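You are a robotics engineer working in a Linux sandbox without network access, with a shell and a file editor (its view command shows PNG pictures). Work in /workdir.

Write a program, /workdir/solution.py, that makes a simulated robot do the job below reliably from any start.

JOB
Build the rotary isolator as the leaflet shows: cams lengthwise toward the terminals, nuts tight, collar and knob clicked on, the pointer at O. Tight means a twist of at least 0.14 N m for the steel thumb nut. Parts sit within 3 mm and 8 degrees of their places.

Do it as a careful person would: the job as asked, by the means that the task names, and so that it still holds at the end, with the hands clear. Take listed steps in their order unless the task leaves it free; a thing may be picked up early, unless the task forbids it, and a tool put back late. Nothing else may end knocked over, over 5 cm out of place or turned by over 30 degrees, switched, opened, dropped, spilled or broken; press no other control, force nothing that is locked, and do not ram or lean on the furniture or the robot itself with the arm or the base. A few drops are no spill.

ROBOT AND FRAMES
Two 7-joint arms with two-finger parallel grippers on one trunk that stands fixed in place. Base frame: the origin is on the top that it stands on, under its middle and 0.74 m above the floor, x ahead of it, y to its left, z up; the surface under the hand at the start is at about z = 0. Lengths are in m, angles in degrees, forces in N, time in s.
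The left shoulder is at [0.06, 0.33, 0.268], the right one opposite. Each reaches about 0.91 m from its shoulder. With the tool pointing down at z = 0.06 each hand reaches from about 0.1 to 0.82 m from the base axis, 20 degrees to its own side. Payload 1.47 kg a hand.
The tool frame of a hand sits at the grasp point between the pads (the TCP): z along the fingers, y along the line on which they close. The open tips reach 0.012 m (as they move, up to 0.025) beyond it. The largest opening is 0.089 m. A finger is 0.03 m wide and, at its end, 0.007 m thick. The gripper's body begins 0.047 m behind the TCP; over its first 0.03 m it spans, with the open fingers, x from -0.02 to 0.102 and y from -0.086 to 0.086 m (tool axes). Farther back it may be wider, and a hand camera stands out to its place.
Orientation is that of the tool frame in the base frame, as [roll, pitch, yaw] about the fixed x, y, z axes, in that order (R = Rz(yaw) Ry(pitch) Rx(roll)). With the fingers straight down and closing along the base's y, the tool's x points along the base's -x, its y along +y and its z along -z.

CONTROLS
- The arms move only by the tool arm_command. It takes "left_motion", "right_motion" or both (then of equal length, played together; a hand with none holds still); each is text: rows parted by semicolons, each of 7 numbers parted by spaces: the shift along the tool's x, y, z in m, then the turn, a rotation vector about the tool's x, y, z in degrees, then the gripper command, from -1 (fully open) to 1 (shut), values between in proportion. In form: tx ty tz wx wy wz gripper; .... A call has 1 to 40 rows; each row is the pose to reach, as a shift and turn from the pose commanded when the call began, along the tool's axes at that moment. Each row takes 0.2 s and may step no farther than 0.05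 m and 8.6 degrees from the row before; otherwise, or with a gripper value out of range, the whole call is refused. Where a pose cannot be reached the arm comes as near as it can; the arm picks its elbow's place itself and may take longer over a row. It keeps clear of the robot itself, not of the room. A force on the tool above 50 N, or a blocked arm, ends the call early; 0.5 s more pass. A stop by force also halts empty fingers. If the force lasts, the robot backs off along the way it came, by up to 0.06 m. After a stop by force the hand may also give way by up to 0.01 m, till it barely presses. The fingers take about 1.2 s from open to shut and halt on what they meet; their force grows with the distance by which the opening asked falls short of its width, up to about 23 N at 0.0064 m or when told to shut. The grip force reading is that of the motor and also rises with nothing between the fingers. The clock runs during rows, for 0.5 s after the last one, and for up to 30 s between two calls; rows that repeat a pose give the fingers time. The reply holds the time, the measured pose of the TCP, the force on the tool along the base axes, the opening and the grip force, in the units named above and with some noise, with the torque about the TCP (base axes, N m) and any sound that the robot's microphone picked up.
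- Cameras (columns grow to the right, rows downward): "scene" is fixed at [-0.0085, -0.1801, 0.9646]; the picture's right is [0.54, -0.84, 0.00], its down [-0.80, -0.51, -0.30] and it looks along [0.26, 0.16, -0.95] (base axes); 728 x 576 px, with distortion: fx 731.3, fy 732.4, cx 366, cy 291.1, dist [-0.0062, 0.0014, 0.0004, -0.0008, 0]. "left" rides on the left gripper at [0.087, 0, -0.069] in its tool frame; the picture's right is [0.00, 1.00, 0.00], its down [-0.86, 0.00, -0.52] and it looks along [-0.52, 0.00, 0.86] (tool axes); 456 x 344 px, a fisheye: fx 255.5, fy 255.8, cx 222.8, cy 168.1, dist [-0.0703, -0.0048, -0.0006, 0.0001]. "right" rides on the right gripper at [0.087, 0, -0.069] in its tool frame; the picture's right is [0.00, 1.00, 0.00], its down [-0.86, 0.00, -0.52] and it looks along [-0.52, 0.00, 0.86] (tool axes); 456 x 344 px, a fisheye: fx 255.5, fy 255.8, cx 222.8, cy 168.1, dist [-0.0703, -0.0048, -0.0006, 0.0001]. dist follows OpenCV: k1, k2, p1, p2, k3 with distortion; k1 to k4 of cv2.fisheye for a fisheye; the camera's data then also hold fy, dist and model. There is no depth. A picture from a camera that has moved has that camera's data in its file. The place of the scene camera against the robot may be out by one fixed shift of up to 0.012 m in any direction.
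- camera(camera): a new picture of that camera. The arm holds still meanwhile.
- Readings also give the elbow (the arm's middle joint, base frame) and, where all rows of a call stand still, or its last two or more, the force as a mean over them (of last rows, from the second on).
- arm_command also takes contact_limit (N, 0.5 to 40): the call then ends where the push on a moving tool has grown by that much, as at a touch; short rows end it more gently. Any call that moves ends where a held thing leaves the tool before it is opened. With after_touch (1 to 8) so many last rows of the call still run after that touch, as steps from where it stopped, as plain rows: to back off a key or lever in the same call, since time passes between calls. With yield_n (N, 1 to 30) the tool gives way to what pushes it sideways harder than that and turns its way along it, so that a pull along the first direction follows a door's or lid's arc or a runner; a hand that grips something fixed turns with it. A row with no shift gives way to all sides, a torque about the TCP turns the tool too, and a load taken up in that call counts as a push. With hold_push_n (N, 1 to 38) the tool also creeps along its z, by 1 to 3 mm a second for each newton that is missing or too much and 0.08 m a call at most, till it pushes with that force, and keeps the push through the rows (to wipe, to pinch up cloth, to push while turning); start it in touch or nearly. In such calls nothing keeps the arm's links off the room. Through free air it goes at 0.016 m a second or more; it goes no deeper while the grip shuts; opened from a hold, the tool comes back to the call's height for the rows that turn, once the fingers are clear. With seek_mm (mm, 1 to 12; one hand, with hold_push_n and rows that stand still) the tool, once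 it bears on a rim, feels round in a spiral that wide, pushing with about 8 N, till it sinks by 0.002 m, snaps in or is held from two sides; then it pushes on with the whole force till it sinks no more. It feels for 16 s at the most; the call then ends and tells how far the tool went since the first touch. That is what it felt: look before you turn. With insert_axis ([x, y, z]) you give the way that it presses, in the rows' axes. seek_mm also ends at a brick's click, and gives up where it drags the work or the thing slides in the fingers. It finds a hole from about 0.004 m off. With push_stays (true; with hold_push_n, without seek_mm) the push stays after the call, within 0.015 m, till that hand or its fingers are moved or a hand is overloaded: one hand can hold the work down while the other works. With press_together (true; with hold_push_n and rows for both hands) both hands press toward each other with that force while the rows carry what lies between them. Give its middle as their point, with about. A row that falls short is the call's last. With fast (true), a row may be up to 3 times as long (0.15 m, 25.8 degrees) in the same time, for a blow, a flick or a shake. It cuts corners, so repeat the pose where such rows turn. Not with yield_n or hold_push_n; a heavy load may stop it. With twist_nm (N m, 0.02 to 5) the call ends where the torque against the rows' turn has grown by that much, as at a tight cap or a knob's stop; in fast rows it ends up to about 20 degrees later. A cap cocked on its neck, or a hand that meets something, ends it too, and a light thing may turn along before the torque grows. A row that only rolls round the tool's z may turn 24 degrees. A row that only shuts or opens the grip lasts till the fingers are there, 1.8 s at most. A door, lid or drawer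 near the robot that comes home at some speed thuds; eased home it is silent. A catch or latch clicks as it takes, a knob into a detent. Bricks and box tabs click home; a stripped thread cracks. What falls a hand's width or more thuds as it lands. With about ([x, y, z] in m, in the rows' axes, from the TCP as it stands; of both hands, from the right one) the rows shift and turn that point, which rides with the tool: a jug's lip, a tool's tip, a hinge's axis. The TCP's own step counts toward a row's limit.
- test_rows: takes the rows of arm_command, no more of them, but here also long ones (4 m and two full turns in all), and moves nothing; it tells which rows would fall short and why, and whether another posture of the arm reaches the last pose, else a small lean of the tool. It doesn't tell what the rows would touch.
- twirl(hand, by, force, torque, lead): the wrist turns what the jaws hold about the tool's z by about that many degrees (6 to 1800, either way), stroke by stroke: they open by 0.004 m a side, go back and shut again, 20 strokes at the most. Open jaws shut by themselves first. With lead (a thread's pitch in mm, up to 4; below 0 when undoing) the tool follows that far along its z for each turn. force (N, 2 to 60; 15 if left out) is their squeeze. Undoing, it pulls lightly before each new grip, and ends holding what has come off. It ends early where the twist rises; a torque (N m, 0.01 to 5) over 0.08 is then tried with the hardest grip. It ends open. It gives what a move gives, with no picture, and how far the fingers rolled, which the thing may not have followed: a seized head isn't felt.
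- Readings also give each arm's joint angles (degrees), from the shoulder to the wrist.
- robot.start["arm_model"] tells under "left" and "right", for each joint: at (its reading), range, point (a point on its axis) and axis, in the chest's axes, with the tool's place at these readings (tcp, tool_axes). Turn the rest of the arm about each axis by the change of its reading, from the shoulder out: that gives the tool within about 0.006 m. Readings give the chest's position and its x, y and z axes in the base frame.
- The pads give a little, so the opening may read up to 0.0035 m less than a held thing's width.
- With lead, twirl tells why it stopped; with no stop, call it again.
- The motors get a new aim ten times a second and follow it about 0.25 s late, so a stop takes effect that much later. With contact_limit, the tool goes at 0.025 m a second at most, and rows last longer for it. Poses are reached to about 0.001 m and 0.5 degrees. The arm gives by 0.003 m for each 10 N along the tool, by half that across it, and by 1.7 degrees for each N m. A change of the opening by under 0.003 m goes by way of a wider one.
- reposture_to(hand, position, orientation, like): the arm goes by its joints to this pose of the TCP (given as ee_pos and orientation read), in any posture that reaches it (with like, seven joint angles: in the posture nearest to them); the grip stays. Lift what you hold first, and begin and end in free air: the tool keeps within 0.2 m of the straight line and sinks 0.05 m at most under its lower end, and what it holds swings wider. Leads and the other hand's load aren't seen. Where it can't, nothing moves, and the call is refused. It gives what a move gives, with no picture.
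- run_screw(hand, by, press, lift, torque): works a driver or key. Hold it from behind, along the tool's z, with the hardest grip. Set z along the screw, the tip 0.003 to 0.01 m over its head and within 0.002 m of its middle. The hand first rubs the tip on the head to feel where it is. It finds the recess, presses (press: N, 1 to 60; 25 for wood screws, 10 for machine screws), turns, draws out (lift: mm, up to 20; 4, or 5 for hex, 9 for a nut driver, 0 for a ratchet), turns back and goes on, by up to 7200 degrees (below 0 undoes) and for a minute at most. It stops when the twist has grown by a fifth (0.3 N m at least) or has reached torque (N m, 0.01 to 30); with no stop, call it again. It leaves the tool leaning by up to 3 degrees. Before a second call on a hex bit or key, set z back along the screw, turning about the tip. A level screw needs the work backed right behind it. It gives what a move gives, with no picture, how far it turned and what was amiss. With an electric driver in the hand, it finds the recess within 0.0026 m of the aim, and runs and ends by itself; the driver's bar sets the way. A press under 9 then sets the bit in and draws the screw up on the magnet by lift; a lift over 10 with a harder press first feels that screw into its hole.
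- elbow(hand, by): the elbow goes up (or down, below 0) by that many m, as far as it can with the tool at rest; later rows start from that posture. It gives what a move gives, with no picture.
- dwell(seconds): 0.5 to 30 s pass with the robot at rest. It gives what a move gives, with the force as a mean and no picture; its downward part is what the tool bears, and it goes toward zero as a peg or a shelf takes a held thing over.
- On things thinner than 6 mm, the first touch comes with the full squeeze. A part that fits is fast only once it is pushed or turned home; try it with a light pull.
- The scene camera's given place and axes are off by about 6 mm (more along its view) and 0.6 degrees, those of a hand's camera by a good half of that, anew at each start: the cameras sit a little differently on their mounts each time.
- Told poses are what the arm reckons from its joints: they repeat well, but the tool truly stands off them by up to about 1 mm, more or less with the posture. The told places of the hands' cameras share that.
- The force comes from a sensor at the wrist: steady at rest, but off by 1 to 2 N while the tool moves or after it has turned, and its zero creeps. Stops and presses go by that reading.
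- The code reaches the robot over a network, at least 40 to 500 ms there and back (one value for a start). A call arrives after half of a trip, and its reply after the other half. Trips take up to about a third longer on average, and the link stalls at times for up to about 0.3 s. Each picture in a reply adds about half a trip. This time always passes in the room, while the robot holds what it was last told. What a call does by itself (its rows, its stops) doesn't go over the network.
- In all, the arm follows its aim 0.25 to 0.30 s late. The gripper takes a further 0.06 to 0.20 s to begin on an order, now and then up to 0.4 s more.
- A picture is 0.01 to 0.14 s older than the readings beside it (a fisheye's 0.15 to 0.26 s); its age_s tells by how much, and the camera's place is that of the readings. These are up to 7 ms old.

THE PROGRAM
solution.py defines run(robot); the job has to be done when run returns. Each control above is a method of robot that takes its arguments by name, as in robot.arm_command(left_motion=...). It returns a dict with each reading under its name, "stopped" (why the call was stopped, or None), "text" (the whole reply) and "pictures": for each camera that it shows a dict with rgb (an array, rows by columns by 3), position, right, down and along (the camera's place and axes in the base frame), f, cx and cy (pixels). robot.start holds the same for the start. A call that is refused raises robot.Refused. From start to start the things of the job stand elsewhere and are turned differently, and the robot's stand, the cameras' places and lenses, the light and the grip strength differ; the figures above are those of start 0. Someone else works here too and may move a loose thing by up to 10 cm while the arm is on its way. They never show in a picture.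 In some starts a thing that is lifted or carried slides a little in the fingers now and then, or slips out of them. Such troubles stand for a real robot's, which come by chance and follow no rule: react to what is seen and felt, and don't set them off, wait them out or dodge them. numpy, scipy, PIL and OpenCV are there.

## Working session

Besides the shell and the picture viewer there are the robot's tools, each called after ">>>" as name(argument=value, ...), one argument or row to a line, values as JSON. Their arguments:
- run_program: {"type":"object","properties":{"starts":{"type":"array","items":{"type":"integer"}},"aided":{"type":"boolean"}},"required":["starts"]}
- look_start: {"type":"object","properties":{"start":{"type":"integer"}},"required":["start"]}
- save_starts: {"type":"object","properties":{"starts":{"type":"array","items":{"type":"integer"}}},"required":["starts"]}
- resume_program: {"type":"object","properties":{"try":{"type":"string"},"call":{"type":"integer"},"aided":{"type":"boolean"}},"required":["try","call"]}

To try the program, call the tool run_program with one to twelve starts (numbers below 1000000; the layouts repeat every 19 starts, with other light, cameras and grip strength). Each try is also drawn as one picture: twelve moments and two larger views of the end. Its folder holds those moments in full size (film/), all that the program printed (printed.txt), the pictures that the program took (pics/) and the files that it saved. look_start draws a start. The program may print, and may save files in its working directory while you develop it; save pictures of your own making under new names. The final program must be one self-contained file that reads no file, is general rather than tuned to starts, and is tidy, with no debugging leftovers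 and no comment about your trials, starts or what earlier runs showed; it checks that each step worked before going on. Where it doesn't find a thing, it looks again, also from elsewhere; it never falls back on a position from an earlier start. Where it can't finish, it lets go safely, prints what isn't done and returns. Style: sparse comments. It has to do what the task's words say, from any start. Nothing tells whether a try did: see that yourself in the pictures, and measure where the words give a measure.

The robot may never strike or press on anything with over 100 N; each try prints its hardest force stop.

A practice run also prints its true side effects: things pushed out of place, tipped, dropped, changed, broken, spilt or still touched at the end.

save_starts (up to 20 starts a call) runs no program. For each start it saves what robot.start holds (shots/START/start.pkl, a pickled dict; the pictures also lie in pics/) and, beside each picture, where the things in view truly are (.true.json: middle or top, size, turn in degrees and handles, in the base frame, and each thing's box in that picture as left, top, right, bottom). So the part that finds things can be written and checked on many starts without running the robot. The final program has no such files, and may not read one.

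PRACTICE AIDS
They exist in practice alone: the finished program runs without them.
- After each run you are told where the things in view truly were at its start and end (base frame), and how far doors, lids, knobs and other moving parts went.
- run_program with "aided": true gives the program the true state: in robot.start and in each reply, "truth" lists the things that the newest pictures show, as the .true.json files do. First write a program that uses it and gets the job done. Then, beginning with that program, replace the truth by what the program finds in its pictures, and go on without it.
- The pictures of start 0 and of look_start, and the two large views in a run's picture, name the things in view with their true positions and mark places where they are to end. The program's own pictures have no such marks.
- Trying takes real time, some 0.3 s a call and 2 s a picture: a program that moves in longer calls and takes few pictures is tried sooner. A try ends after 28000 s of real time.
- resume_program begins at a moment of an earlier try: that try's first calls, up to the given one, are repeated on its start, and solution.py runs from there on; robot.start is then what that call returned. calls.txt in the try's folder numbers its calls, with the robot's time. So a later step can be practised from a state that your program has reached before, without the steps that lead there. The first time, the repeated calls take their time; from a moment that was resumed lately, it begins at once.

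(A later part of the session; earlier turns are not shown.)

View /workdir/runs/032_start49/film.png

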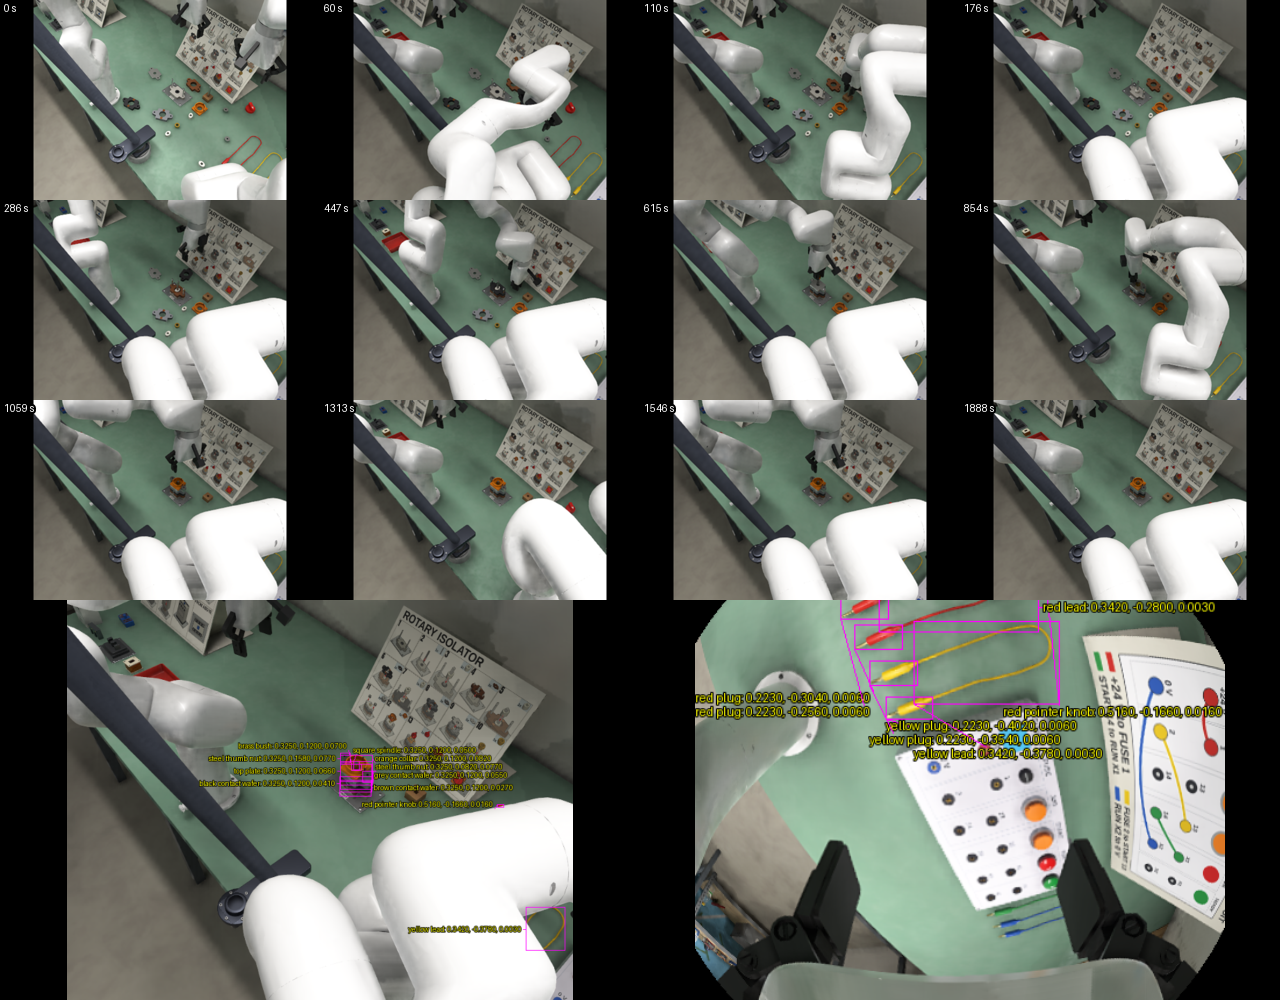

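```bash
cd /workdir/dev; cat e_stray.py d_tumble.py
```

```text
# ---------------------------------------------------------------- taking hold of a tumbled part

Grip = namedtuple("Grip", "cost stop width opening shape spin")


def columns(points, spot):
    """Obstacles with the space beneath them filled in; sparser away from a spot."""
    points = points[np.linalg.norm(points[:, :2] - spot[:2], axis=1) < 0.3]
    points = np.vstack([points * [1, 1, share] for share in np.linspace(1, 0.08, 12)])
    grain = np.where(np.linalg.norm(points[:, :2] - spot[:2], axis=1) < 0.07, 2.5 * MM, 12 * MM)[:, None]
    return points[np.unique(np.c_[np.rint(points / grain), grain], axis=0, return_index=True)[1]]


def plainly_seen(views, spot, kinds):
    """The things near a spot that all of some views show lying flat, best first."""
    things = [thing for view in views for thing in recognise(Overhead(view, spot, 0.13), kinds)
              if fit(thing.shape, views, thing.pose, FLAT)[1] > 0.52]
    return sorted(things, key=lambda thing: -thing.quality)


class Stray:
    """A part in any attitude, as found in some views."""

    def __init__(self, kind, views, bench, spot, spread):
        self.kind, self.shape, self.views, self.floor = kind, kind.body, views, Floor(bench, spot)
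        clues = [Clues(view, kind, bench) for view in views]
        self.middle, spin, self.match = locate(kind.solid, clues, self.floor, spot, spread)
        same = 90 if self.shape is LYING_SPINDLE else 180 if len(self.shape.slabs) == 1 else 360
        self.spins = sorted((spin @ turn(0, roll) for roll in range(0, 360, same)), key=tilt_of)
        self.skin = self.shape.skin - kind.solid.middle
        points = self.skin @ spin.T + self.middle
        self.top = points[:, 2].max()
        self.score = self.match - max(0, np.mean([clue.clutter(points) for clue in clues]) - 0.1)
        self.on_mat = points[:, 2].min() < 3 * MM and self.floor.above(self.floor.heights, points * [1, 1, 0]).min() == 0

    def at_rest(self):
        """The part as a loose thing, if it stands the right way up on the mat."""
        if not self.on_mat or tilt_of(self.spins[0]) > 25 or self.shape is LYING_SPINDLE:
            return None
        things = plainly_seen(self.views, self.middle, [self.kind])
        return next((thing for thing in things if distance(thing.pose, self.middle) < 6 * MM), None)

    def squared(self, spin, closing):
        """The attitude once jaws have closed along a line, and how far they turned the part."""
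        local = closing @ spin
        face = max(np.eye(3) if self.shape.period else (UP, unit(bearing(local))), key=lambda f: abs(f @ local))
        face = spin @ face * np.sign(face @ local)
        angle = np.arccos(min(1, face @ closing))
        return Rotation.from_rotvec(np.cross(face, closing) / np.sinc(angle / np.pi)).as_matrix() @ spin, np.degrees(angle)

    def righting_grips(self, heading, lean):
        """Grips with the hand in one attitude; they cost the less, the more upright the part can then be set down."""
        axes, outcomes = tool_axes(heading, lean), []
        for spin in self.spins:
            spin, askew = self.squared(spin, axes[:, 1])
            final = np.clip(lean_of(spin.T @ axes), *LEANS)
            outcomes.append((tilt_of(tool_axes(0, final) @ axes.T @ spin), askew, final, spin))
        tilt, askew, final, spin = min(outcomes, key=lambda outcome: outcome[0] + 0.1 * abs(outcome[2]))
        lying, gripped, down = self.skin @ self.spins[0].T @ axes, self.skin @ spin.T @ axes, -tool_axes(0, final)[2]
        for shift, rise in product((0, 8, -8, 20, -20, 31, -31), (-12, -6, 0, 6)):
            tip = self.middle + shift * MM * unit(heading) + rise * MM * UP
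            tip[2] = max(tip[2], 1.5 * MM + pad_drop(lean))
            p, q = (points - (tip - self.middle) @ axes for points in (gripped, lying))
            between = p[(np.abs(p[:, 0]) < 15 * MM) & (p[:, 2] < 0) & (p[:, 2] > -30 * MM)]
            passed = q[np.abs(q[:, 0]) < 17 * MM + 4 * pad_drop(lean)]
            if len(between) < 4 or len(passed) < 4:
                continue
            contacts = [between[y > y.max() - 0.7 * MM].mean(axis=0) for y in (between[:, 1], -between[:, 1])]
            purchase = min(min(15 * MM - abs(c[0]), -c[2]) for c in contacts)
            width, opening = np.ptp(between[:, 1]), 2 * np.abs(passed[:, 1]).max() + 9 * MM
            if purchase > 1.2 * MM and width < opening - 4 * MM and opening < FULL_GAP:
                fall = max(0, pad_drop(final) - (p @ down).max())
                topples = np.interp(tilt, (0, 20, 40, 55, 100, 120, 180), (0, 2, 7, 18, 22, 30, 36))
                cost = (topples + askew / 3 + abs(lean) / 30 + abs(final) / 60 + 1200 * max(0, 5 * MM - purchase)
                        + 300 * fall + 60 * abs(shift) * MM + 150 * (opening - width))
                stop = station(tip - finger_reach(width) * axes[:, 2], heading, lean=lean)
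                yield Grip(cost, stop, width, opening, self.shape, spin)

    def raising_grips(self):
        """Grips on a spindle that lies level, from which a quarter turn of the hand stands it up."""
        width = LYING_SPINDLE.height
        for flip, lean, shift in product((0, 180), LEANS, (18, 30)):
            heading = bearing(self.spins[0][:, 0]) + flip
            top = np.sign(lean) * unit(heading)
            tip = self.middle * [1, 1, 0] + shift * MM * top + (1.5 * MM + pad_drop(lean)) * UP
            stop = station(tip - finger_reach(width) * tool_axes(heading, lean)[:, 2], heading, lean=lean)
            yield Grip(shift / 10 - 8, stop, width, width + 12 * MM, SPINDLE, turn(bearing(top), 0, 89.9))

    def grips(self, obstacles):
        """All grips that leave the hand room."""
        grips = []
        if self.shape is LYING_SPINDLE and self.on_mat and self.top < 12 * MM:
            self.middle[2] = LYING_SPINDLE.height / 2
            grips += self.raising_grips()
        for by, lean in product(range(0, 360, 10), (LEANS[0], -45, -20, 0, 12, LEANS[1])):
            grips += sorted(self.righting_grips(bearing(self.spins[0][:, 2]) + by, lean), key=lambda g: g.cost)[:8]
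        obstacles = columns(np.vstack([obstacles, self.floor.tops()]), self.middle)
        for grip in grips:
            spare = room(grip.stop, grip.opening, obstacles, grip.width)
            if spare > 0.5 * MM:
                yield grip._replace(cost=grip.cost + 1000 * max(0, 6 * MM - spare),
                                    opening=min(FULL_GAP, grip.opening + np.clip(spare - 2 * MM, 0, 8 * MM)))


# ---------------------------------------------------------------- parts that have tumbled

def sphere(count):
    z, a = np.linspace(-1, 1, 2 * count + 1)[1::2], np.arange(count) * np.pi * (3 - np.sqrt(5))
    return np.c_[np.sqrt(1 - z * z) * np.cos(a), np.sqrt(1 - z * z) * np.sin(a), z]


def some(rows, count):
    return rows[np.linspace(0, len(rows) - 1, count).astype(int)]


def posed(points, places, turns):
    return points @ turns.transpose(0, 2, 1) + places[:, None]


class Solid:
    """How a shape looks from every side: points on its edges and in its silhouette, measured from its middle."""
    SIDES = sphere(240)

    def __init__(self, shape):
        self.shape, self.middle = shape, shape.height / 2 * UP
        rims = np.vstack([np.c_[p, np.full(len(p), z), t, np.zeros(len(p))] for slab in shape.slabs
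                          for loop in slab.loops for p, t in [along(loop, MM)] for z in (slab.foot, slab.top)])
        self.hull = rims[:, :3] - self.middle
        self.radius = np.linalg.norm(self.hull, axis=1).max()
        cloud = np.mgrid[-1:1:61j, -1:1:61j, -1:1:61j].reshape(3, -1).T * self.radius
        self.core = some(cloud[np.any([slab.contains(cloud + self.middle, MM) for slab in shape.slabs], axis=0)], 61)
        self.edges, self.patches, sizes = [], [], []
        for side in self.SIDES:
            edges = np.vstack([rims, self.flanks(side)])
            edges = edges[~self.march(edges[:, :3], side, 0.4 * MM)[1].any(axis=1)]
            across = np.linalg.svd(side[None])[2][1:] * self.radius
            grid = np.mgrid[-1:1:34j, -1:1:34j].reshape(2, -1).T @ across + self.middle + side * self.radius
            steps, inside = self.march(grid, -side, 0)
            patch = steps[np.arange(len(grid)), inside.argmax(axis=1)][inside.any(axis=1)]
            self.edges.append(some(edges, 120) - [*self.middle, 0, 0, 0])
            self.patches.append(some(patch, 60) - self.middle)
            sizes.append((len(edges), len(patch)))
        self.edges, self.patches = np.float32(self.edges), np.float32(self.patches)
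        self.sizes = sizes / np.mean(sizes, axis=0)
        self.area = np.mean(sizes, axis=0)[1] * (2 * self.radius / 33) ** 2

    def flanks(self, side):
        """The upright lines at which the slabs' walls turn out of sight."""
        lines = []
        for slab in self.shape.slabs:
            loop = slab.loops[0]
            facing = (np.roll(loop, -1, axis=0) - loop) @ [side[1], -side[0]] > 0
            step = MM / max(np.hypot(*side[:2]), 0.1)
            lines += [(*corner, z, *UP) for corner in loop[facing != np.roll(facing, 1)]
                      for z in np.arange(slab.foot + step / 2, slab.top, step)]
        return np.reshape(lines, (-1, 6))

    def march(self, points, direction, depth):
        steps = points[:, None] + np.arange(MM, 2 * self.radius, 1.2 * MM)[:, None] * direction
        return steps, np.any([slab.contains(steps, depth) for slab in self.shape.slabs], axis=0)


class Clues:
    """What a picture tells of a missing part: how edges run, and which pixels speak for it (+1) or against (-1)."""

    def __init__(self, view, kind, bench):
        self.view, self.ground = view, view.ground()
        self.shown = view.shows(self.ground)
        foreign = np.float32(view.foreign(view.rgb))
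        areas, lines = bench.sketch(view)
        self.unexplained = foreign * self.shown * ~areas
        new = kind.has_hue(chroma(view.rgb) - view.mat) & cv2.erode(np.uint8(bench.was_bare(self.ground)), np.ones((7, 7)))
        # Steel mirrors the mat, but darker.
        light, mat = view.rgb[..., 1], np.float32((1 - foreign) * self.shown)
        usual = cv2.blur(light * mat, (91, 91)) / (cv2.blur(mat, (91, 91)) + 1e-3)
        self.votes = np.float32(self.unexplained * new - mat * np.clip((light / (usual + 1) - 0.65) / 0.25, 0, 1))
        dy, dx = np.gradient(np.dstack([0.6 * np.log(view.rgb + 15), 0.35 * foreign]), axis=(0, 1))
        tensor = np.float32(np.dstack([(dy * dy - dx * dx).sum(axis=2), -2 * (dx * dy).sum(axis=2),
                                       (dx * dx + dy * dy).sum(axis=2)]) * (self.shown & ~lines)[..., None])
        wide = cv2.GaussianBlur(tensor, (0, 0), 1.8)
        self.coarse = wide[..., :2] / (wide[..., 2:] + 0.0015)
        self.fine = tensor[..., :2] / (0.5 * tensor[..., 2:] + 0.8 * wide[..., 2:] + 0.002)

    def spots(self, solid, near):
        """Where something of about the right size and colour has turned up, likeliest first."""
        eye, found = self.view.eye, []
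        blots = cv2.morphologyEx(np.uint8(self.votes > 0.6), cv2.MORPH_OPEN, np.ones((3, 3)))
        _, _, sizes, centres = cv2.connectedComponentsWithStats(blots)
        for pixels, ground in zip(sizes[1:, cv2.CC_STAT_AREA], lookup(self.ground, centres[1:])):
            spot = ground + (eye - ground) * 10 * MM / eye[2]
            share = pixels * (np.linalg.norm(spot - eye) / self.view.lens["f"]) ** 2 / solid.area
            if 0.15 < share < 3 and distance(spot, eye) < 1.3 * eye[2]:
                found.append((abs(np.log(share)) + 4 * distance(spot, near), spot))
        return [spot for _, spot in sorted(found, key=lambda entry: entry[0])]

    def clutter(self, points):
        """How much of a margin round some points is neither mat nor anything known."""
        outside = np.ones(self.shown.shape, np.uint8)
        cv2.fillConvexPoly(outside, cv2.convexHull(np.int32(self.view.project(points))), 0)
        away = cv2.distanceTransform(outside, cv2.DIST_L2, 3)
        return self.unexplained[(away > 4) & (away < 12)].mean()

    def score(self, solid, places, turns, sharp):
        """How well each of many poses explains the picture."""
        side = (np.einsum("ni,nij->nj", self.view.eye - places, turns) @ solid.SIDES.T).argmax(axis=1)
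        every = 1 if sharp else 4
        edges = solid.edges[:, ::every][side]
        pixels = self.view.project(posed(edges[..., :3], places, turns))
        a, b = np.moveaxis(self.view.project(posed(edges[..., :3] + MM * edges[..., 3:], places, turns)) - pixels, -1, 0)
        field = lookup(self.fine if sharp else self.coarse, pixels)
        agree = (field[..., 0] * (a * a - b * b) + field[..., 1] * 2 * a * b) / (a * a + b * b + 0.01)
        votes = lookup(self.votes, self.view.project(posed(solid.patches[:, ::every][side], places, turns)))
        return (agree.mean(axis=1) - 0.15) * solid.sizes[side, 0] + 0.4 * votes.mean(axis=1) * solid.sizes[side, 1]


class Floor:
    """The heights of the known things round a spot, on which a part may have come to rest."""

    def __init__(self, bench, spot):
        self.corner = spot[:2] - 200 * MM
        cells = np.moveaxis(np.mgrid[0:400, 0:400, 0:1], 0, -1)[:, :, 0] * MM + [*self.corner, 0]
        heights = np.zeros((400, 400), np.float32)
        for shape, pose in bench.known():
            local = (cells - pose[:3]) @ turn(*pose[3:])
            for slab in shape.slabs:
                heights = np.maximum(heights, np.float32((slab.inside(local) > 0) * (pose[2] + slab.top)))
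        self.heights, self.around = heights, cv2.dilate(heights, np.ones((7, 7)))

    def above(self, heights, points):
        return points[..., 2] - lookup(heights, (points[..., 1::-1] - self.corner[::-1]) / MM)

    def tops(self):
        cells = np.argwhere(self.heights[::3, ::3] > 0) * 3
        return np.c_[cells * MM + self.corner, self.heights[tuple(cells.T)]]

    def clear(self, places, eye):
        """Whether the line of sight to each place is free."""
        sight = places[:, None] + np.linspace(0.04, 0.45, 12)[:, None] * (eye - places)[:, None]
        return (self.above(self.heights, sight) > 0).mean(axis=1) > 0.9

    def oddness(self, solid, places, turns):
        """A penalty for poses that sink into the mat or into things, or that float."""
        lowest = places[:, 2] + (turns[:, 2] @ solid.hull.T).min(axis=1)
        afloat = np.minimum(lowest, self.above(self.around, posed(some(solid.hull, 90), places, turns)).min(axis=1))
        sunk = (self.above(self.heights, posed(solid.core, places, turns)) < 0).mean(axis=1)
        return sunk + 60 * np.maximum(-lowest - 0.7 * MM, 0) + np.clip(30 * (afloat - 0.7 * MM), 0, 0.15)


def locate(solid, clues, floor, spot, spread):
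    """Searches all places and attitudes near a spot; returns the best middle, turn and score."""
    random = np.random.default_rng(0)

    def rate(places, turns, sharp):
        seen = np.array([floor.clear(places, c.view.eye) & lookup(c.shown, c.view.project(places)) for c in clues])
        total = (seen * [clue.score(solid, places, turns, sharp) for clue in clues]).sum(axis=0)
        return total / np.maximum(seen.sum(axis=0), 2) - floor.oddness(solid, places, turns)

    # Attitudes in which the part lies low are tried more often.
    attitudes = Rotation.from_quat(random.normal(size=(40000, 4))).as_matrix()
    depths = -(attitudes[:, 2] @ solid.hull.T).min(axis=1)
    odds = np.exp(-depths / (3 * MM))
    odds = 0.7 * odds / odds.sum() + 0.3 / len(odds)
    found = []
    for _ in range(int(8 + (spread / (10 * MM)) ** 2)):
        chosen = random.choice(len(odds), 8000, p=odds)
        turns, places = attitudes[chosen], np.c_[spot[:2] + random.uniform(-spread, spread, (8000, 2)), depths[chosen]]
        places[:, 2] += np.maximum(0, MM - floor.above(floor.heights, posed(solid.core, places, turns)).min(axis=1))
        found.append((places, turns, rate(places, turns, False)))
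    places, turns, scores = (np.concatenate(column) for column in zip(*found))
    for keep, tries, stride, sharp in ([(1200, 8, 2.5, False)] * 4 + [(500, 12, 1.3, False)] * 4
                                       + [(250, 12, 1.0, True)] * 5 + [(25, 60, 0.6, True)] * 6):
        order = np.argsort(-scores)[:20000]
        cells = np.rint(np.c_[places / (0.3 * solid.radius), 3 * turns[:, :, 2]])[order]
        best = order[np.sort(np.unique(cells, axis=0, return_index=True)[1])[:keep]]
        steps = random.normal(size=(len(best), tries, 6)) * stride * MM * random.uniform(0.2, 1.2, (len(best), tries, 1))
        steps[:, 0] = 0
        nudges = Rotation.from_rotvec(steps[..., 3:].reshape(-1, 3) * 1.3 / solid.radius).as_matrix()
        places = (places[best, None] + steps[..., :3]).reshape(-1, 3)
        turns = nudges @ np.repeat(turns[best], tries, axis=0)
        scores = rate(places, turns, sharp)
        best = scores.reshape(-1, tries).argmax(axis=1) + np.arange(len(best)) * tries
        places, turns, scores = places[best], turns[best], scores[best]
    return places[scores.argmax()], turns[scores.argmax()], scores.max()
```

```bash
cd /workdir/runs; for s in 47 48 50; do echo == $s; grep -E "PRINT|FAILED|HALTED|REFUSED|INSPECT|STRAY|SEIZE|AT REST|DOUBT|DETOUR|FALL|end;" 032_start$s/out.txt | cut -c1-220; done
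```

```text
== 47
[171 300] FALL cam row 3 of 8
[203 349] FALL black wafer row 11 of 16
[210 360] PRINT Trying again: the black wafer is not seen in its place.
[217 369] DETOUR left [481.9 222.6 236. ] [-14.3   0. ] -> [503.1 246.  230. ] [95.7  0. ]
[219 375] INSPECT black wafer [506.  216.2  10. ] spread 39 -> [535.2 189.4  32.6] tilt 89 match 0.29 score -0.22 mat 1 views 2 z [235, 236] truth d [-151.2  -70.4  -25.6] tilt 0
[224 394] INSPECT black wafer [535.2 189.4  32.6] spread 10 -> None truth d [-151.2  -70.4  -25.6] tilt 0
[238 413] INSPECT black wafer [362.4 126.3  10. ] spread 39 -> [384.6 118.6   7.1] tilt 1 match 1.07 score 1.07 mat 1 views 3 z [146, 156, 156] truth d [-0.6  0.4 -0.1] tilt 0
[252 444] INSPECT black wafer [384.6 118.6   7.1] spread 10 -> [384.5 118.7   6.6] tilt 0 match 1.06 score 1.06 mat 1 views 3 z [156, 156, 156] truth d [-0.5  0.3  0.4] tilt 0
[252 444] AT REST [384.5 118.8   0. ] [156.9   0.    0. ]
[254 454] DETOUR right [ 279.7 -420.2  280.3] [70.   0.1] -> [384.5 118.8 145. ] [156.9   0. ]
[313 542] PRINT Trying again: the cam is not seen in its place.
[332 573] INSPECT cam [217.9   2.3  10. ] spread 23 -> [218.4   1.9   7.4] tilt 2 match 0.91 score 0.91 mat 1 views 3 z [114, 74, 64] truth d [-0.4  0.1 -0.4] tilt 0
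[332 573] AT REST [218.6   2.    0. ] [104.6   0.    0. ]
[362 624] FALL grey wafer row 5 of 9
[369 635] PRINT Trying again: the grey wafer is not seen in its place.
[376 643] DETOUR left [483.7 222.8 235.9] [-14.3   0.1] -> [505.2 246.3 230. ] [95.8  0. ]
[378 649] INSPECT grey wafer [508.2 216.4  10. ] spread 39 -> [538.7 190.3  32.8] tilt 89 match 0.31 score -0.19 mat 1 views 2 z [235, 236] truth d [-267.7 -120.3   48.2] tilt 45
[382 665] INSPECT grey wafer [538.7 190.3  32.8] spread 10 -> None truth d [-267.7 -120.3   48.2] tilt 45
[404 696] INSPECT grey wafer [312.  146.9  10. ] spread 39 -> [277.   90.8  92.4] tilt 54 match -0.01 score -0.01 mat 0 views 3 z [155, 156, 156] truth d [ -6.  -20.8 -11.4] tilt 45
[418 724] INSPECT grey wafer [275.3  69.8  48. ] spread 45 -> [271.   70.4  81.1] tilt 45 match 0.52 score 0.52 mat 0 views 3 z [166, 166, 166] truth d [-0.  -0.4 -0.1] tilt 45
[432 755] INSPECT grey wafer [271.   70.4  81.1] spread 10 -> [271.2  69.7  80.6] tilt 46 match 0.49 score 0.49 mat 0 views 3 z [166, 165, 156] truth d [-0.2  0.3  0.4] tilt 45
[433 755] STRAY PLAN left cost 8.4 [240.2  69.6  90.7] [-179.8    0. ] wrist -125 w 54 o 71 WAFER
[437 775] SEIZE True gap 0.054 upright lean -45 J [  32.8  -23.6   23.3  155.5   12.4   46.8 -134.3]
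[441 780] HALTED ('the left hand was stopped on its way',)
[446 788] PRINT Trying again: the grey wafer slipped out of the fingers.
[463 812] INSPECT grey wafer [315.7 353.1  10. ] spread 39 -> [314.4 353.3   7.4] tilt 1 match 1.20 score 1.20 mat 1 views 3 z [116, 116, 116] truth d [-0.4 -0.3 -0.4] tilt 180
[463 812] AT REST [314.4 353.5   0. ] [-1.7  0.   0. ]
[716 1253] PRINT The isolator is built.
[718 1259] end; real 1920 s, 149 pictures
== 48
[210 350] FALL grey wafer row 9 of 13
[217 362] PRINT Trying again: the grey wafer is not seen in its place.
[235 399] INSPECT grey wafer [385.4  28.1  10. ] spread 39 -> [394.4  53.5  13.8] tilt 16 match 1.12 score 1.12 mat 0 views 3 z [156, 156, 115] truth d [-0.4 -0.5  1.2] tilt 162
[249 432] INSPECT grey wafer [394.4  53.5  13.8] spread 10 -> [393.8  52.9  13.9] tilt 17 match 1.14 score 1.14 mat 0 views 3 z [145, 146, 155] truth d [0.2 0.1 1.1] tilt 162
[250 432] STRAY PLAN left cost 6.5 [424.8  52.7  42. ] [179.7   0. ] wrist -143 w 54 o 68 WAFER
[254 451] SEIZE True gap 0.0541 upright lean -17 J [   5.    10.2   32.5  129.5   -7.9   42.1 -137.4]
[278 491] INSPECT grey wafer [380.2 130.2  10. ] spread 39 -> [379.1 130.8   6.6] tilt 0 match 1.18 score 1.18 mat 1 views 3 z [116, 115, 115] truth d [-0.1  0.2  0.4] tilt 180
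[278 491] AT REST [379.4 130.4   0. ] [58.2  0.   0. ]
[309 547] FALL top plate row 4 of 7
[316 557] PRINT Trying again: the top plate is not seen in its place.
[326 571] INSPECT top plate [ 574.6 -258.2   10. ] spread 39 -> [ 609.1 -241.7   43.6] tilt 86 match 0.42 score -0.06 mat 1 views 2 z [235, 235] truth d [-290.1  211.7   35.4] tilt 26
[327 571] DETOUR right [ 560.6 -231.5  235.5] [117.9   0. ] -> [ 584.5 -245.6  230. ] [9.1 0. ]
[334 596] INSPECT top plate [ 609.1 -241.7   43.6] spread 10 -> [ 598.5 -232.6   40. ] tilt 88 match 0.28 score -0.24 mat 1 views 2 z [235, 234] truth d [-279.5  202.6   39. ] tilt 26
[339 596] DETOUR right [ 603.5 -270.4  235.2] [259.3  -0.1] -> [312.8  -8.2 230. ] [-61.4   0. ]
[347 616] DETOUR left [559.2 228.7 235.8] [-11.5  -0. ] -> [579.2 253.6 230. ] [98.5  0. ]
[349 623] INSPECT top plate [583.7 223.9  10. ] spread 39 -> [554.  179.7  31.3] tilt 86 match 0.31 score -0.16 mat 1 views 2 z [236, 236] truth d [-235.  -209.7   47.7] tilt 26
[350 623] DETOUR left [579.1 253.6 235.8] [98.5 -0.1] -> [530.1 186.9 230. ] [-16.9   0. ]
[353 636] DETOUR left [530.3 187.2 235.7] [-16.9  -0.1] -> [552.4 209.6 230. ] [93.1  0. ]
[355 642] INSPECT top plate [554.  179.7  31.3] spread 10 -> [562.  190.2  32.2] tilt 70 match 0.39 score -0.14 mat 1 views 2 z [235, 235] truth d [-243.  -220.2   46.8] tilt 26
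[371 674] INSPECT top plate [324.7 -30.2  62. ] spread 45 -> [319.1 -29.9  79.4] tilt 28 match 0.40 score 0.40 mat 0 views 3 z [165, 165, 165] truth d [-0.1 -0.1 -0.4] tilt 26
[385 704] INSPECT top plate [319.1 -29.9  79.4] spread 10 -> [318.9 -29.5  79.1] tilt 33 match 0.27 score 0.27 mat 0 views 3 z [165, 165, 165] truth d [ 0.1 -0.5 -0.1] tilt 26
[399 730] INSPECT top plate [324.7 -30.2   0. ] spread 75 -> [319.1 -29.8  79. ] tilt 26 match 0.44 score 0.44 mat 0 views 3 z [165, 165, 165] truth d [-0.1 -0.2 -0. ] tilt 26
[413 769] INSPECT top plate [319.1 -29.8  79. ] spread 10 -> [319.1 -29.3  79.6] tilt 26 match 0.46 score 0.46 mat 0 views 3 z [165, 165, 165] truth d [-0.1 -0.7 -0.6] tilt 26
[414 769] STRAY PLAN right cost 8.3 [288.7 -23.4  89.7] [349.   0.] wrist -64 w 54 o 75 PLATE
[418 786] SEIZE True gap 0.0543 upright lean 26 J [  6.2 -11.8  46.8 143.2  12.1  45.6  55.1]
[441 822] INSPECT top plate [184.  -25.2  10. ] spread 39 -> [184.  -26.2   5. ] tilt 3 match 1.32 score 1.32 mat 1 views 3 z [165, 125, 115] truth d [ 0.   0.2 -1. ] tilt 0
[441 822] AT REST [184.  -25.8   0. ] [160.5   0.    0. ]
[473 875] FALL bush row 2 of 7
[480 887] PRINT Trying again: the bush is not seen in its place.
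[485 895] DETOUR right [308.3 -49.1 231.7] [48.5 -0.1] -> [ 582.8 -272.5  230. ] [-100.6    0. ]
[488 905] INSPECT bush [ 588.3 -243.    10. ] spread 22 -> None truth d [-105.3  248.    -2. ] tilt 0
[506 937] INSPECT bush [480.6   4.5  10. ] spread 22 -> [481.3   4.    9.4] tilt 18 match 0.81 score 0.76 mat 1 views 3 z [152, 161, 231] truth d [ 1.7  1.  -1.4] tilt 0
[506 937] AT REST [482.7   4.8   0. ] [0. 0. 0.]
[507 937] DETOUR right [516.  -13.7 231.8] [-27.4  -0.1] -> [482.7   4.8 145. ] [180.   0.]
[685 1302] GRAB FAILED collar z 146 [ 415.9 -219.8    0. ] [105.7   0.    0. ] truth [ 416. -219.] z[0.0, 0.021] yaw 22.0 tilt 0
[716 1350] FALL knob row 12 of 17
[718 1353] PRINT Trying again: the knob slipped out of the fingers.
[734 1378] INSPECT knob [472.1 -24.7  10. ] spread 28 -> [477.9 -12.2  17.4] tilt 6 match 0.85 score 0.71 mat 1 views 3 z [152, 161, 232] truth d [ 1.1  1.2 -1.4] tilt 0
[734 1378] AT REST [478.5 -12.    0. ] [17.3  0.   0. ]
[735 1378] DETOUR right [507.2 -44.4 232.5] [-29.4   0. ] -> [479.1 -13.9 145. ] [107.3   0. ]
[753 1413] PRINT The isolator is built.
[755 1419] end; real 2173 s, 159 pictures
== 50
[106 161] GRAB FAILED brown wafer z 48 [197.1  56.8   0. ] [153.7   0.    0. ] truth [115.  19.] z[0.0, 0.014] yaw 158.0 tilt 0
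[262 383] FALL top plate row 2 of 7
[269 394] PRINT Trying again: the top plate is not seen in its place.
[286 416] INSPECT top plate [467.6  55.9  10. ] spread 39 -> [470.6  58.5   5.7] tilt 3 match 1.23 score 1.23 mat 1 views 3 z [165, 154, 155] truth d [-0.6  0.5 -1.7] tilt 0
[286 416] AT REST [470.1  58.4   0. ] [130.8   0.    0. ]
[334 489] FALL bush row 12 of 15
[420 647] FALL nut row 10 of 15
[422 650] PRINT Trying again: the nut slipped out of the fingers.
[431 662] DETOUR left [536.9 220.  231.7] [-13.   0.] -> [557.3 244.2 230. ] [97.  0.]
[439 680] INSPECT nut [560.9 214.4  10. ] spread 22 -> [544.7 203.3  10.2] tilt 60 match 0.18 score -0.30 mat 1 views 3 z [231, 171, 231] truth d [-115.7 -193.3   -3.2] tilt 180
[458 710] INSPECT nut [429.1  10.1  10. ] spread 22 -> [428.2   9.3   8.5] tilt 172 match 0.91 score 0.91 mat 1 views 3 z [101, 101, 101] truth d [ 0.8  0.7 -1.5] tilt 180
[459 710] STRAY PLAN left cost 28.9 [425.4   4.9  29.1] [-123.5   12. ] wrist -82 w 22 o 37 NUT
[463 727] SEIZE True gap 0.022 upright lean -162 J [ 10.6  19.3  37.5 118.8 -29.7  52.6 -56.8]
[487 763] INSPECT nut [426.4  12.6  10. ] spread 22 -> [427.2  12.9  10.7] tilt 90 match 0.44 score 0.44 mat 1 views 3 z [101, 101, 101] truth d [-0.2  0.1  0.3] tilt 90
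[488 763] STRAY PLAN left cost 5.4 [427.1  -0.4  29.1] [-90.4  12. ] wrist -48 w 22 o 39 NUT
[492 780] SEIZE True gap 0.0216 upright lean -78 J [  5.5  26.7  44.5 111.1 -30.2  62.4 -24.9]
[516 816] INSPECT nut [425.3  -3.6  10. ] spread 22 -> [425.6  -4.    7.3] tilt 5 match 0.79 score 0.79 mat 1 views 3 z [101, 101, 101] truth d [-0.6  1.  -0.3] tilt 0
[516 816] AT REST [425.   -3.2   0. ] [0. 0. 0.]
[597 966] GRAB FAILED collar z 146 [ 425.4 -178.7    0. ] [208.9   0.    0. ] truth [ 425. -179.] z[0.0, 0.021] yaw -61.0 tilt 0
[638 1021] PRINT The isolator is built.
[640 1026] end; real 1619 s, 126 pictures
```

```bash
cd /workdir/dev; cat mkresume.py; cat r2.py; cat ed.py util.py; grep "====" ../runs/032_start4[789]/out.txt ../runs/032_start50/out.txt | grep -E "step (9|10|11|12) "
```

```text
"""usage: mkresume.py RUN STEP [extra.py] -> solution.py that resumes RUN at STEP; prints the call number"""
import sys, pickle, base64, zlib, subprocess
run, step = sys.argv[1], int(sys.argv[2])
raw = [s for s in pickle.load(open(f'/workdir/runs/{run}/snaps.pkl', 'rb')) if 13 - len(pickle.loads(s)['wanted']) == step][0]
open('/workdir/dev/_resume.py', 'w').write('''
import base64 as _b, zlib as _z
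_S = _pk.loads(_z.decompress(_b.b64decode(%r)))
ST['n0'] = _S['n']
def _ai(self, robot, name): vars(self).update(_S['arms'][name]); self.robot = robot; self.reply = _S['replies'][name]
Arm.__init__ = _ai
def _survey(s):
    b = s.bench; s.wanted = _S['wanted']; s.base = {a: _S['base'][a.name] for a in s.arms}
    b.loose = [Thing(KINDS[k], p, q) for k, p, q in _S['loose']]; b.fixed = [(globals()[n], p) for n, p in _S['fixed']]
    b.last_place = {KINDS[k]: p for k, p in _S['last'].items()}; b.bare = np.unpackbits(_S['bare'])[:b.bare.size].reshape(b.bare.shape) > 0
Job.survey = _survey
''' % base64.b64encode(zlib.compress(raw)) + (open(sys.argv[3]).read() if len(sys.argv) > 3 else ''))
subprocess.run(['/workdir/dev/mk.sh', '_resume.py']); print('call', pickle.loads(raw)['n'])

def run(robot):
    robot = Spy(robot)
    robot.start.setdefault('arm_model', {n: {'point': [[0.06, 0.33 * s, 0.0]]} for n, s in (('left', 1), ('right', -1))})
    job = Job(robot); arm = job.arms[0]
    def nuts():
        r = robot.camera(camera='right')
        P('keys', list(r.keys())) if ST['n'] < 3 else 0
        P([(t['centre'], t['yaw']) for t in r['truth'] if 'nut' in t['name']], 'heading %.1f' % arm.heading)
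    nuts()
    here = arm.here
    for torque in (0.14, 0.2, 0.25, 0.3, 0.4):
        r = arm.call('twirl', hand='right', by=180, lead=1.0, torque=torque); nuts()
    print(r['text']); print({k: v for k, v in r.items() if not k.startswith(('left', 'right', 'chest', 'text', 'truth'))})
    arm.opening = 0.033
    arm.go(raised(arm.here, 0.145))
    stop = station((0.325, -0.0185), 180, 0.1)
    arm.go(raised(stop, 0.145)); arm.feel(stop, 5); nuts()
    arm.grip(0)
    for twist in (0.1, 0.14, 0.18, 0.22):
        g = 1
        r = arm.call('arm_command', right_motion=';'.join('0 0 0 0 0 %f 1' % (0.5 * (i + 1)) for i in range(40)), twist_nm=twist); P(r['right_torque']); nuts()
def sub(f, a, b):
    s = open(f).read(); assert s.count(a) == 1, (f, a, s.count(a)); open(f, 'w').write(s.replace(a, b))
def between(f, a, b, new):
    s = open(f).read(); assert s.count(a) == 1, (f, a, s.count(a)); i = s.index(a); j = s.index(b, i); open(f, 'w').write(s[:i] + new + s[j:])
import pickle, numpy as np, cv2, os
D=os.path.dirname(os.path.abspath(__file__))
def src(*names): return ''.join(open(f'{D}/{n}.py').read() for n in names)
def overlay(g, view, shape, pose, others=(), z=5, half=None, flip=True):
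    P=g['placed'](shape.points,np.array(pose,float)); uv=view.project(P); seen=view.visible(shape,np.array(pose,float),shape.points,others)
    c=(uv.min(0)+uv.max(0))/2; half=half or int((uv.max(0)-uv.min(0)).max()/2+8)
    S=400; z=S/(2*half)
    M=np.array([[z,0,S/2-z*c[0]],[0,z,S/2-z*c[1]]])
    if flip: M=np.array([[-z,0,S/2+z*c[0]],[0,-z,S/2+z*c[1]]])
    im=cv2.warpAffine(np.ascontiguousarray(view.lens['rgb'][...,::-1]),M,(S,S),flags=cv2.INTER_CUBIC)
    for p in uv[seen]: cv2.circle(im,tuple(np.int32(16*(M@[*p,1]))),14,(255,255,0),-1,cv2.LINE_AA,4)
    return im
def sheet(ims,n=5,name='a',S=400):
    ims=[cv2.resize(i,(S,S),interpolation=cv2.INTER_AREA) for i in ims]
    while len(ims)%n: ims.append(np.zeros_like(ims[0]))
    cv2.imwrite(f'{D}/../v/{name}.png',np.vstack([np.hstack(ims[i:i+n]) for i in range(0,len(ims),n)]))
def load(run): return pickle.load(open(f'{D}/../runs/{run}/log.pkl','rb'))
def mkview(g,l,mount=None):
    m=l['mount'] if mount is None else mount
    if not l.get('v'):
        R=g['Rotation']; c=g['camera_on_tool'](l['pic'],l['at'],l['axes']); A=R.from_rotvec(c[3:])
        m=np.r_[c[:3]+A.apply(m[:3]),(A*R.from_rotvec(m[3:])).as_rotvec()]
    return g['View'](l['pic'],l['at'],l['axes'],l['gap'],m)
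def raw(l): return np.ascontiguousarray(l['pic']['rgb'][::-1,::-1,::-1])
../runs/032_start47/out.txt:[517 893] ======== step 9 nut
../runs/032_start47/out.txt:[597 1043] ======== step 10 nut
../runs/032_start47/out.txt:[675 1194] ======== step 11 collar
../runs/032_start47/out.txt:[694 1220] ======== step 12 knob
../runs/032_start48/out.txt:[524 973] ======== step 9 nut
../runs/032_start48/out.txt:[595 1126] ======== step 10 nut
../runs/032_start48/out.txt:[682 1299] ======== step 11 collar
../runs/032_start48/out.txt:[704 1331] ======== step 12 knob
../runs/032_start49/out.txt:[410 623] ======== step 9 nut
../runs/032_start49/out.txt:[488 771] ======== step 10 nut
../runs/032_start49/out.txt:[563 918] ======== step 11 collar
../runs/032_start50/out.txt:[337 492] ======== step 9 nut
../runs/032_start50/out.txt:[408 632] ======== step 10 nut
../runs/032_start50/out.txt:[592 958] ======== step 11 collar
../runs/032_start50/out.txt:[616 990] ======== step 12 knob
```

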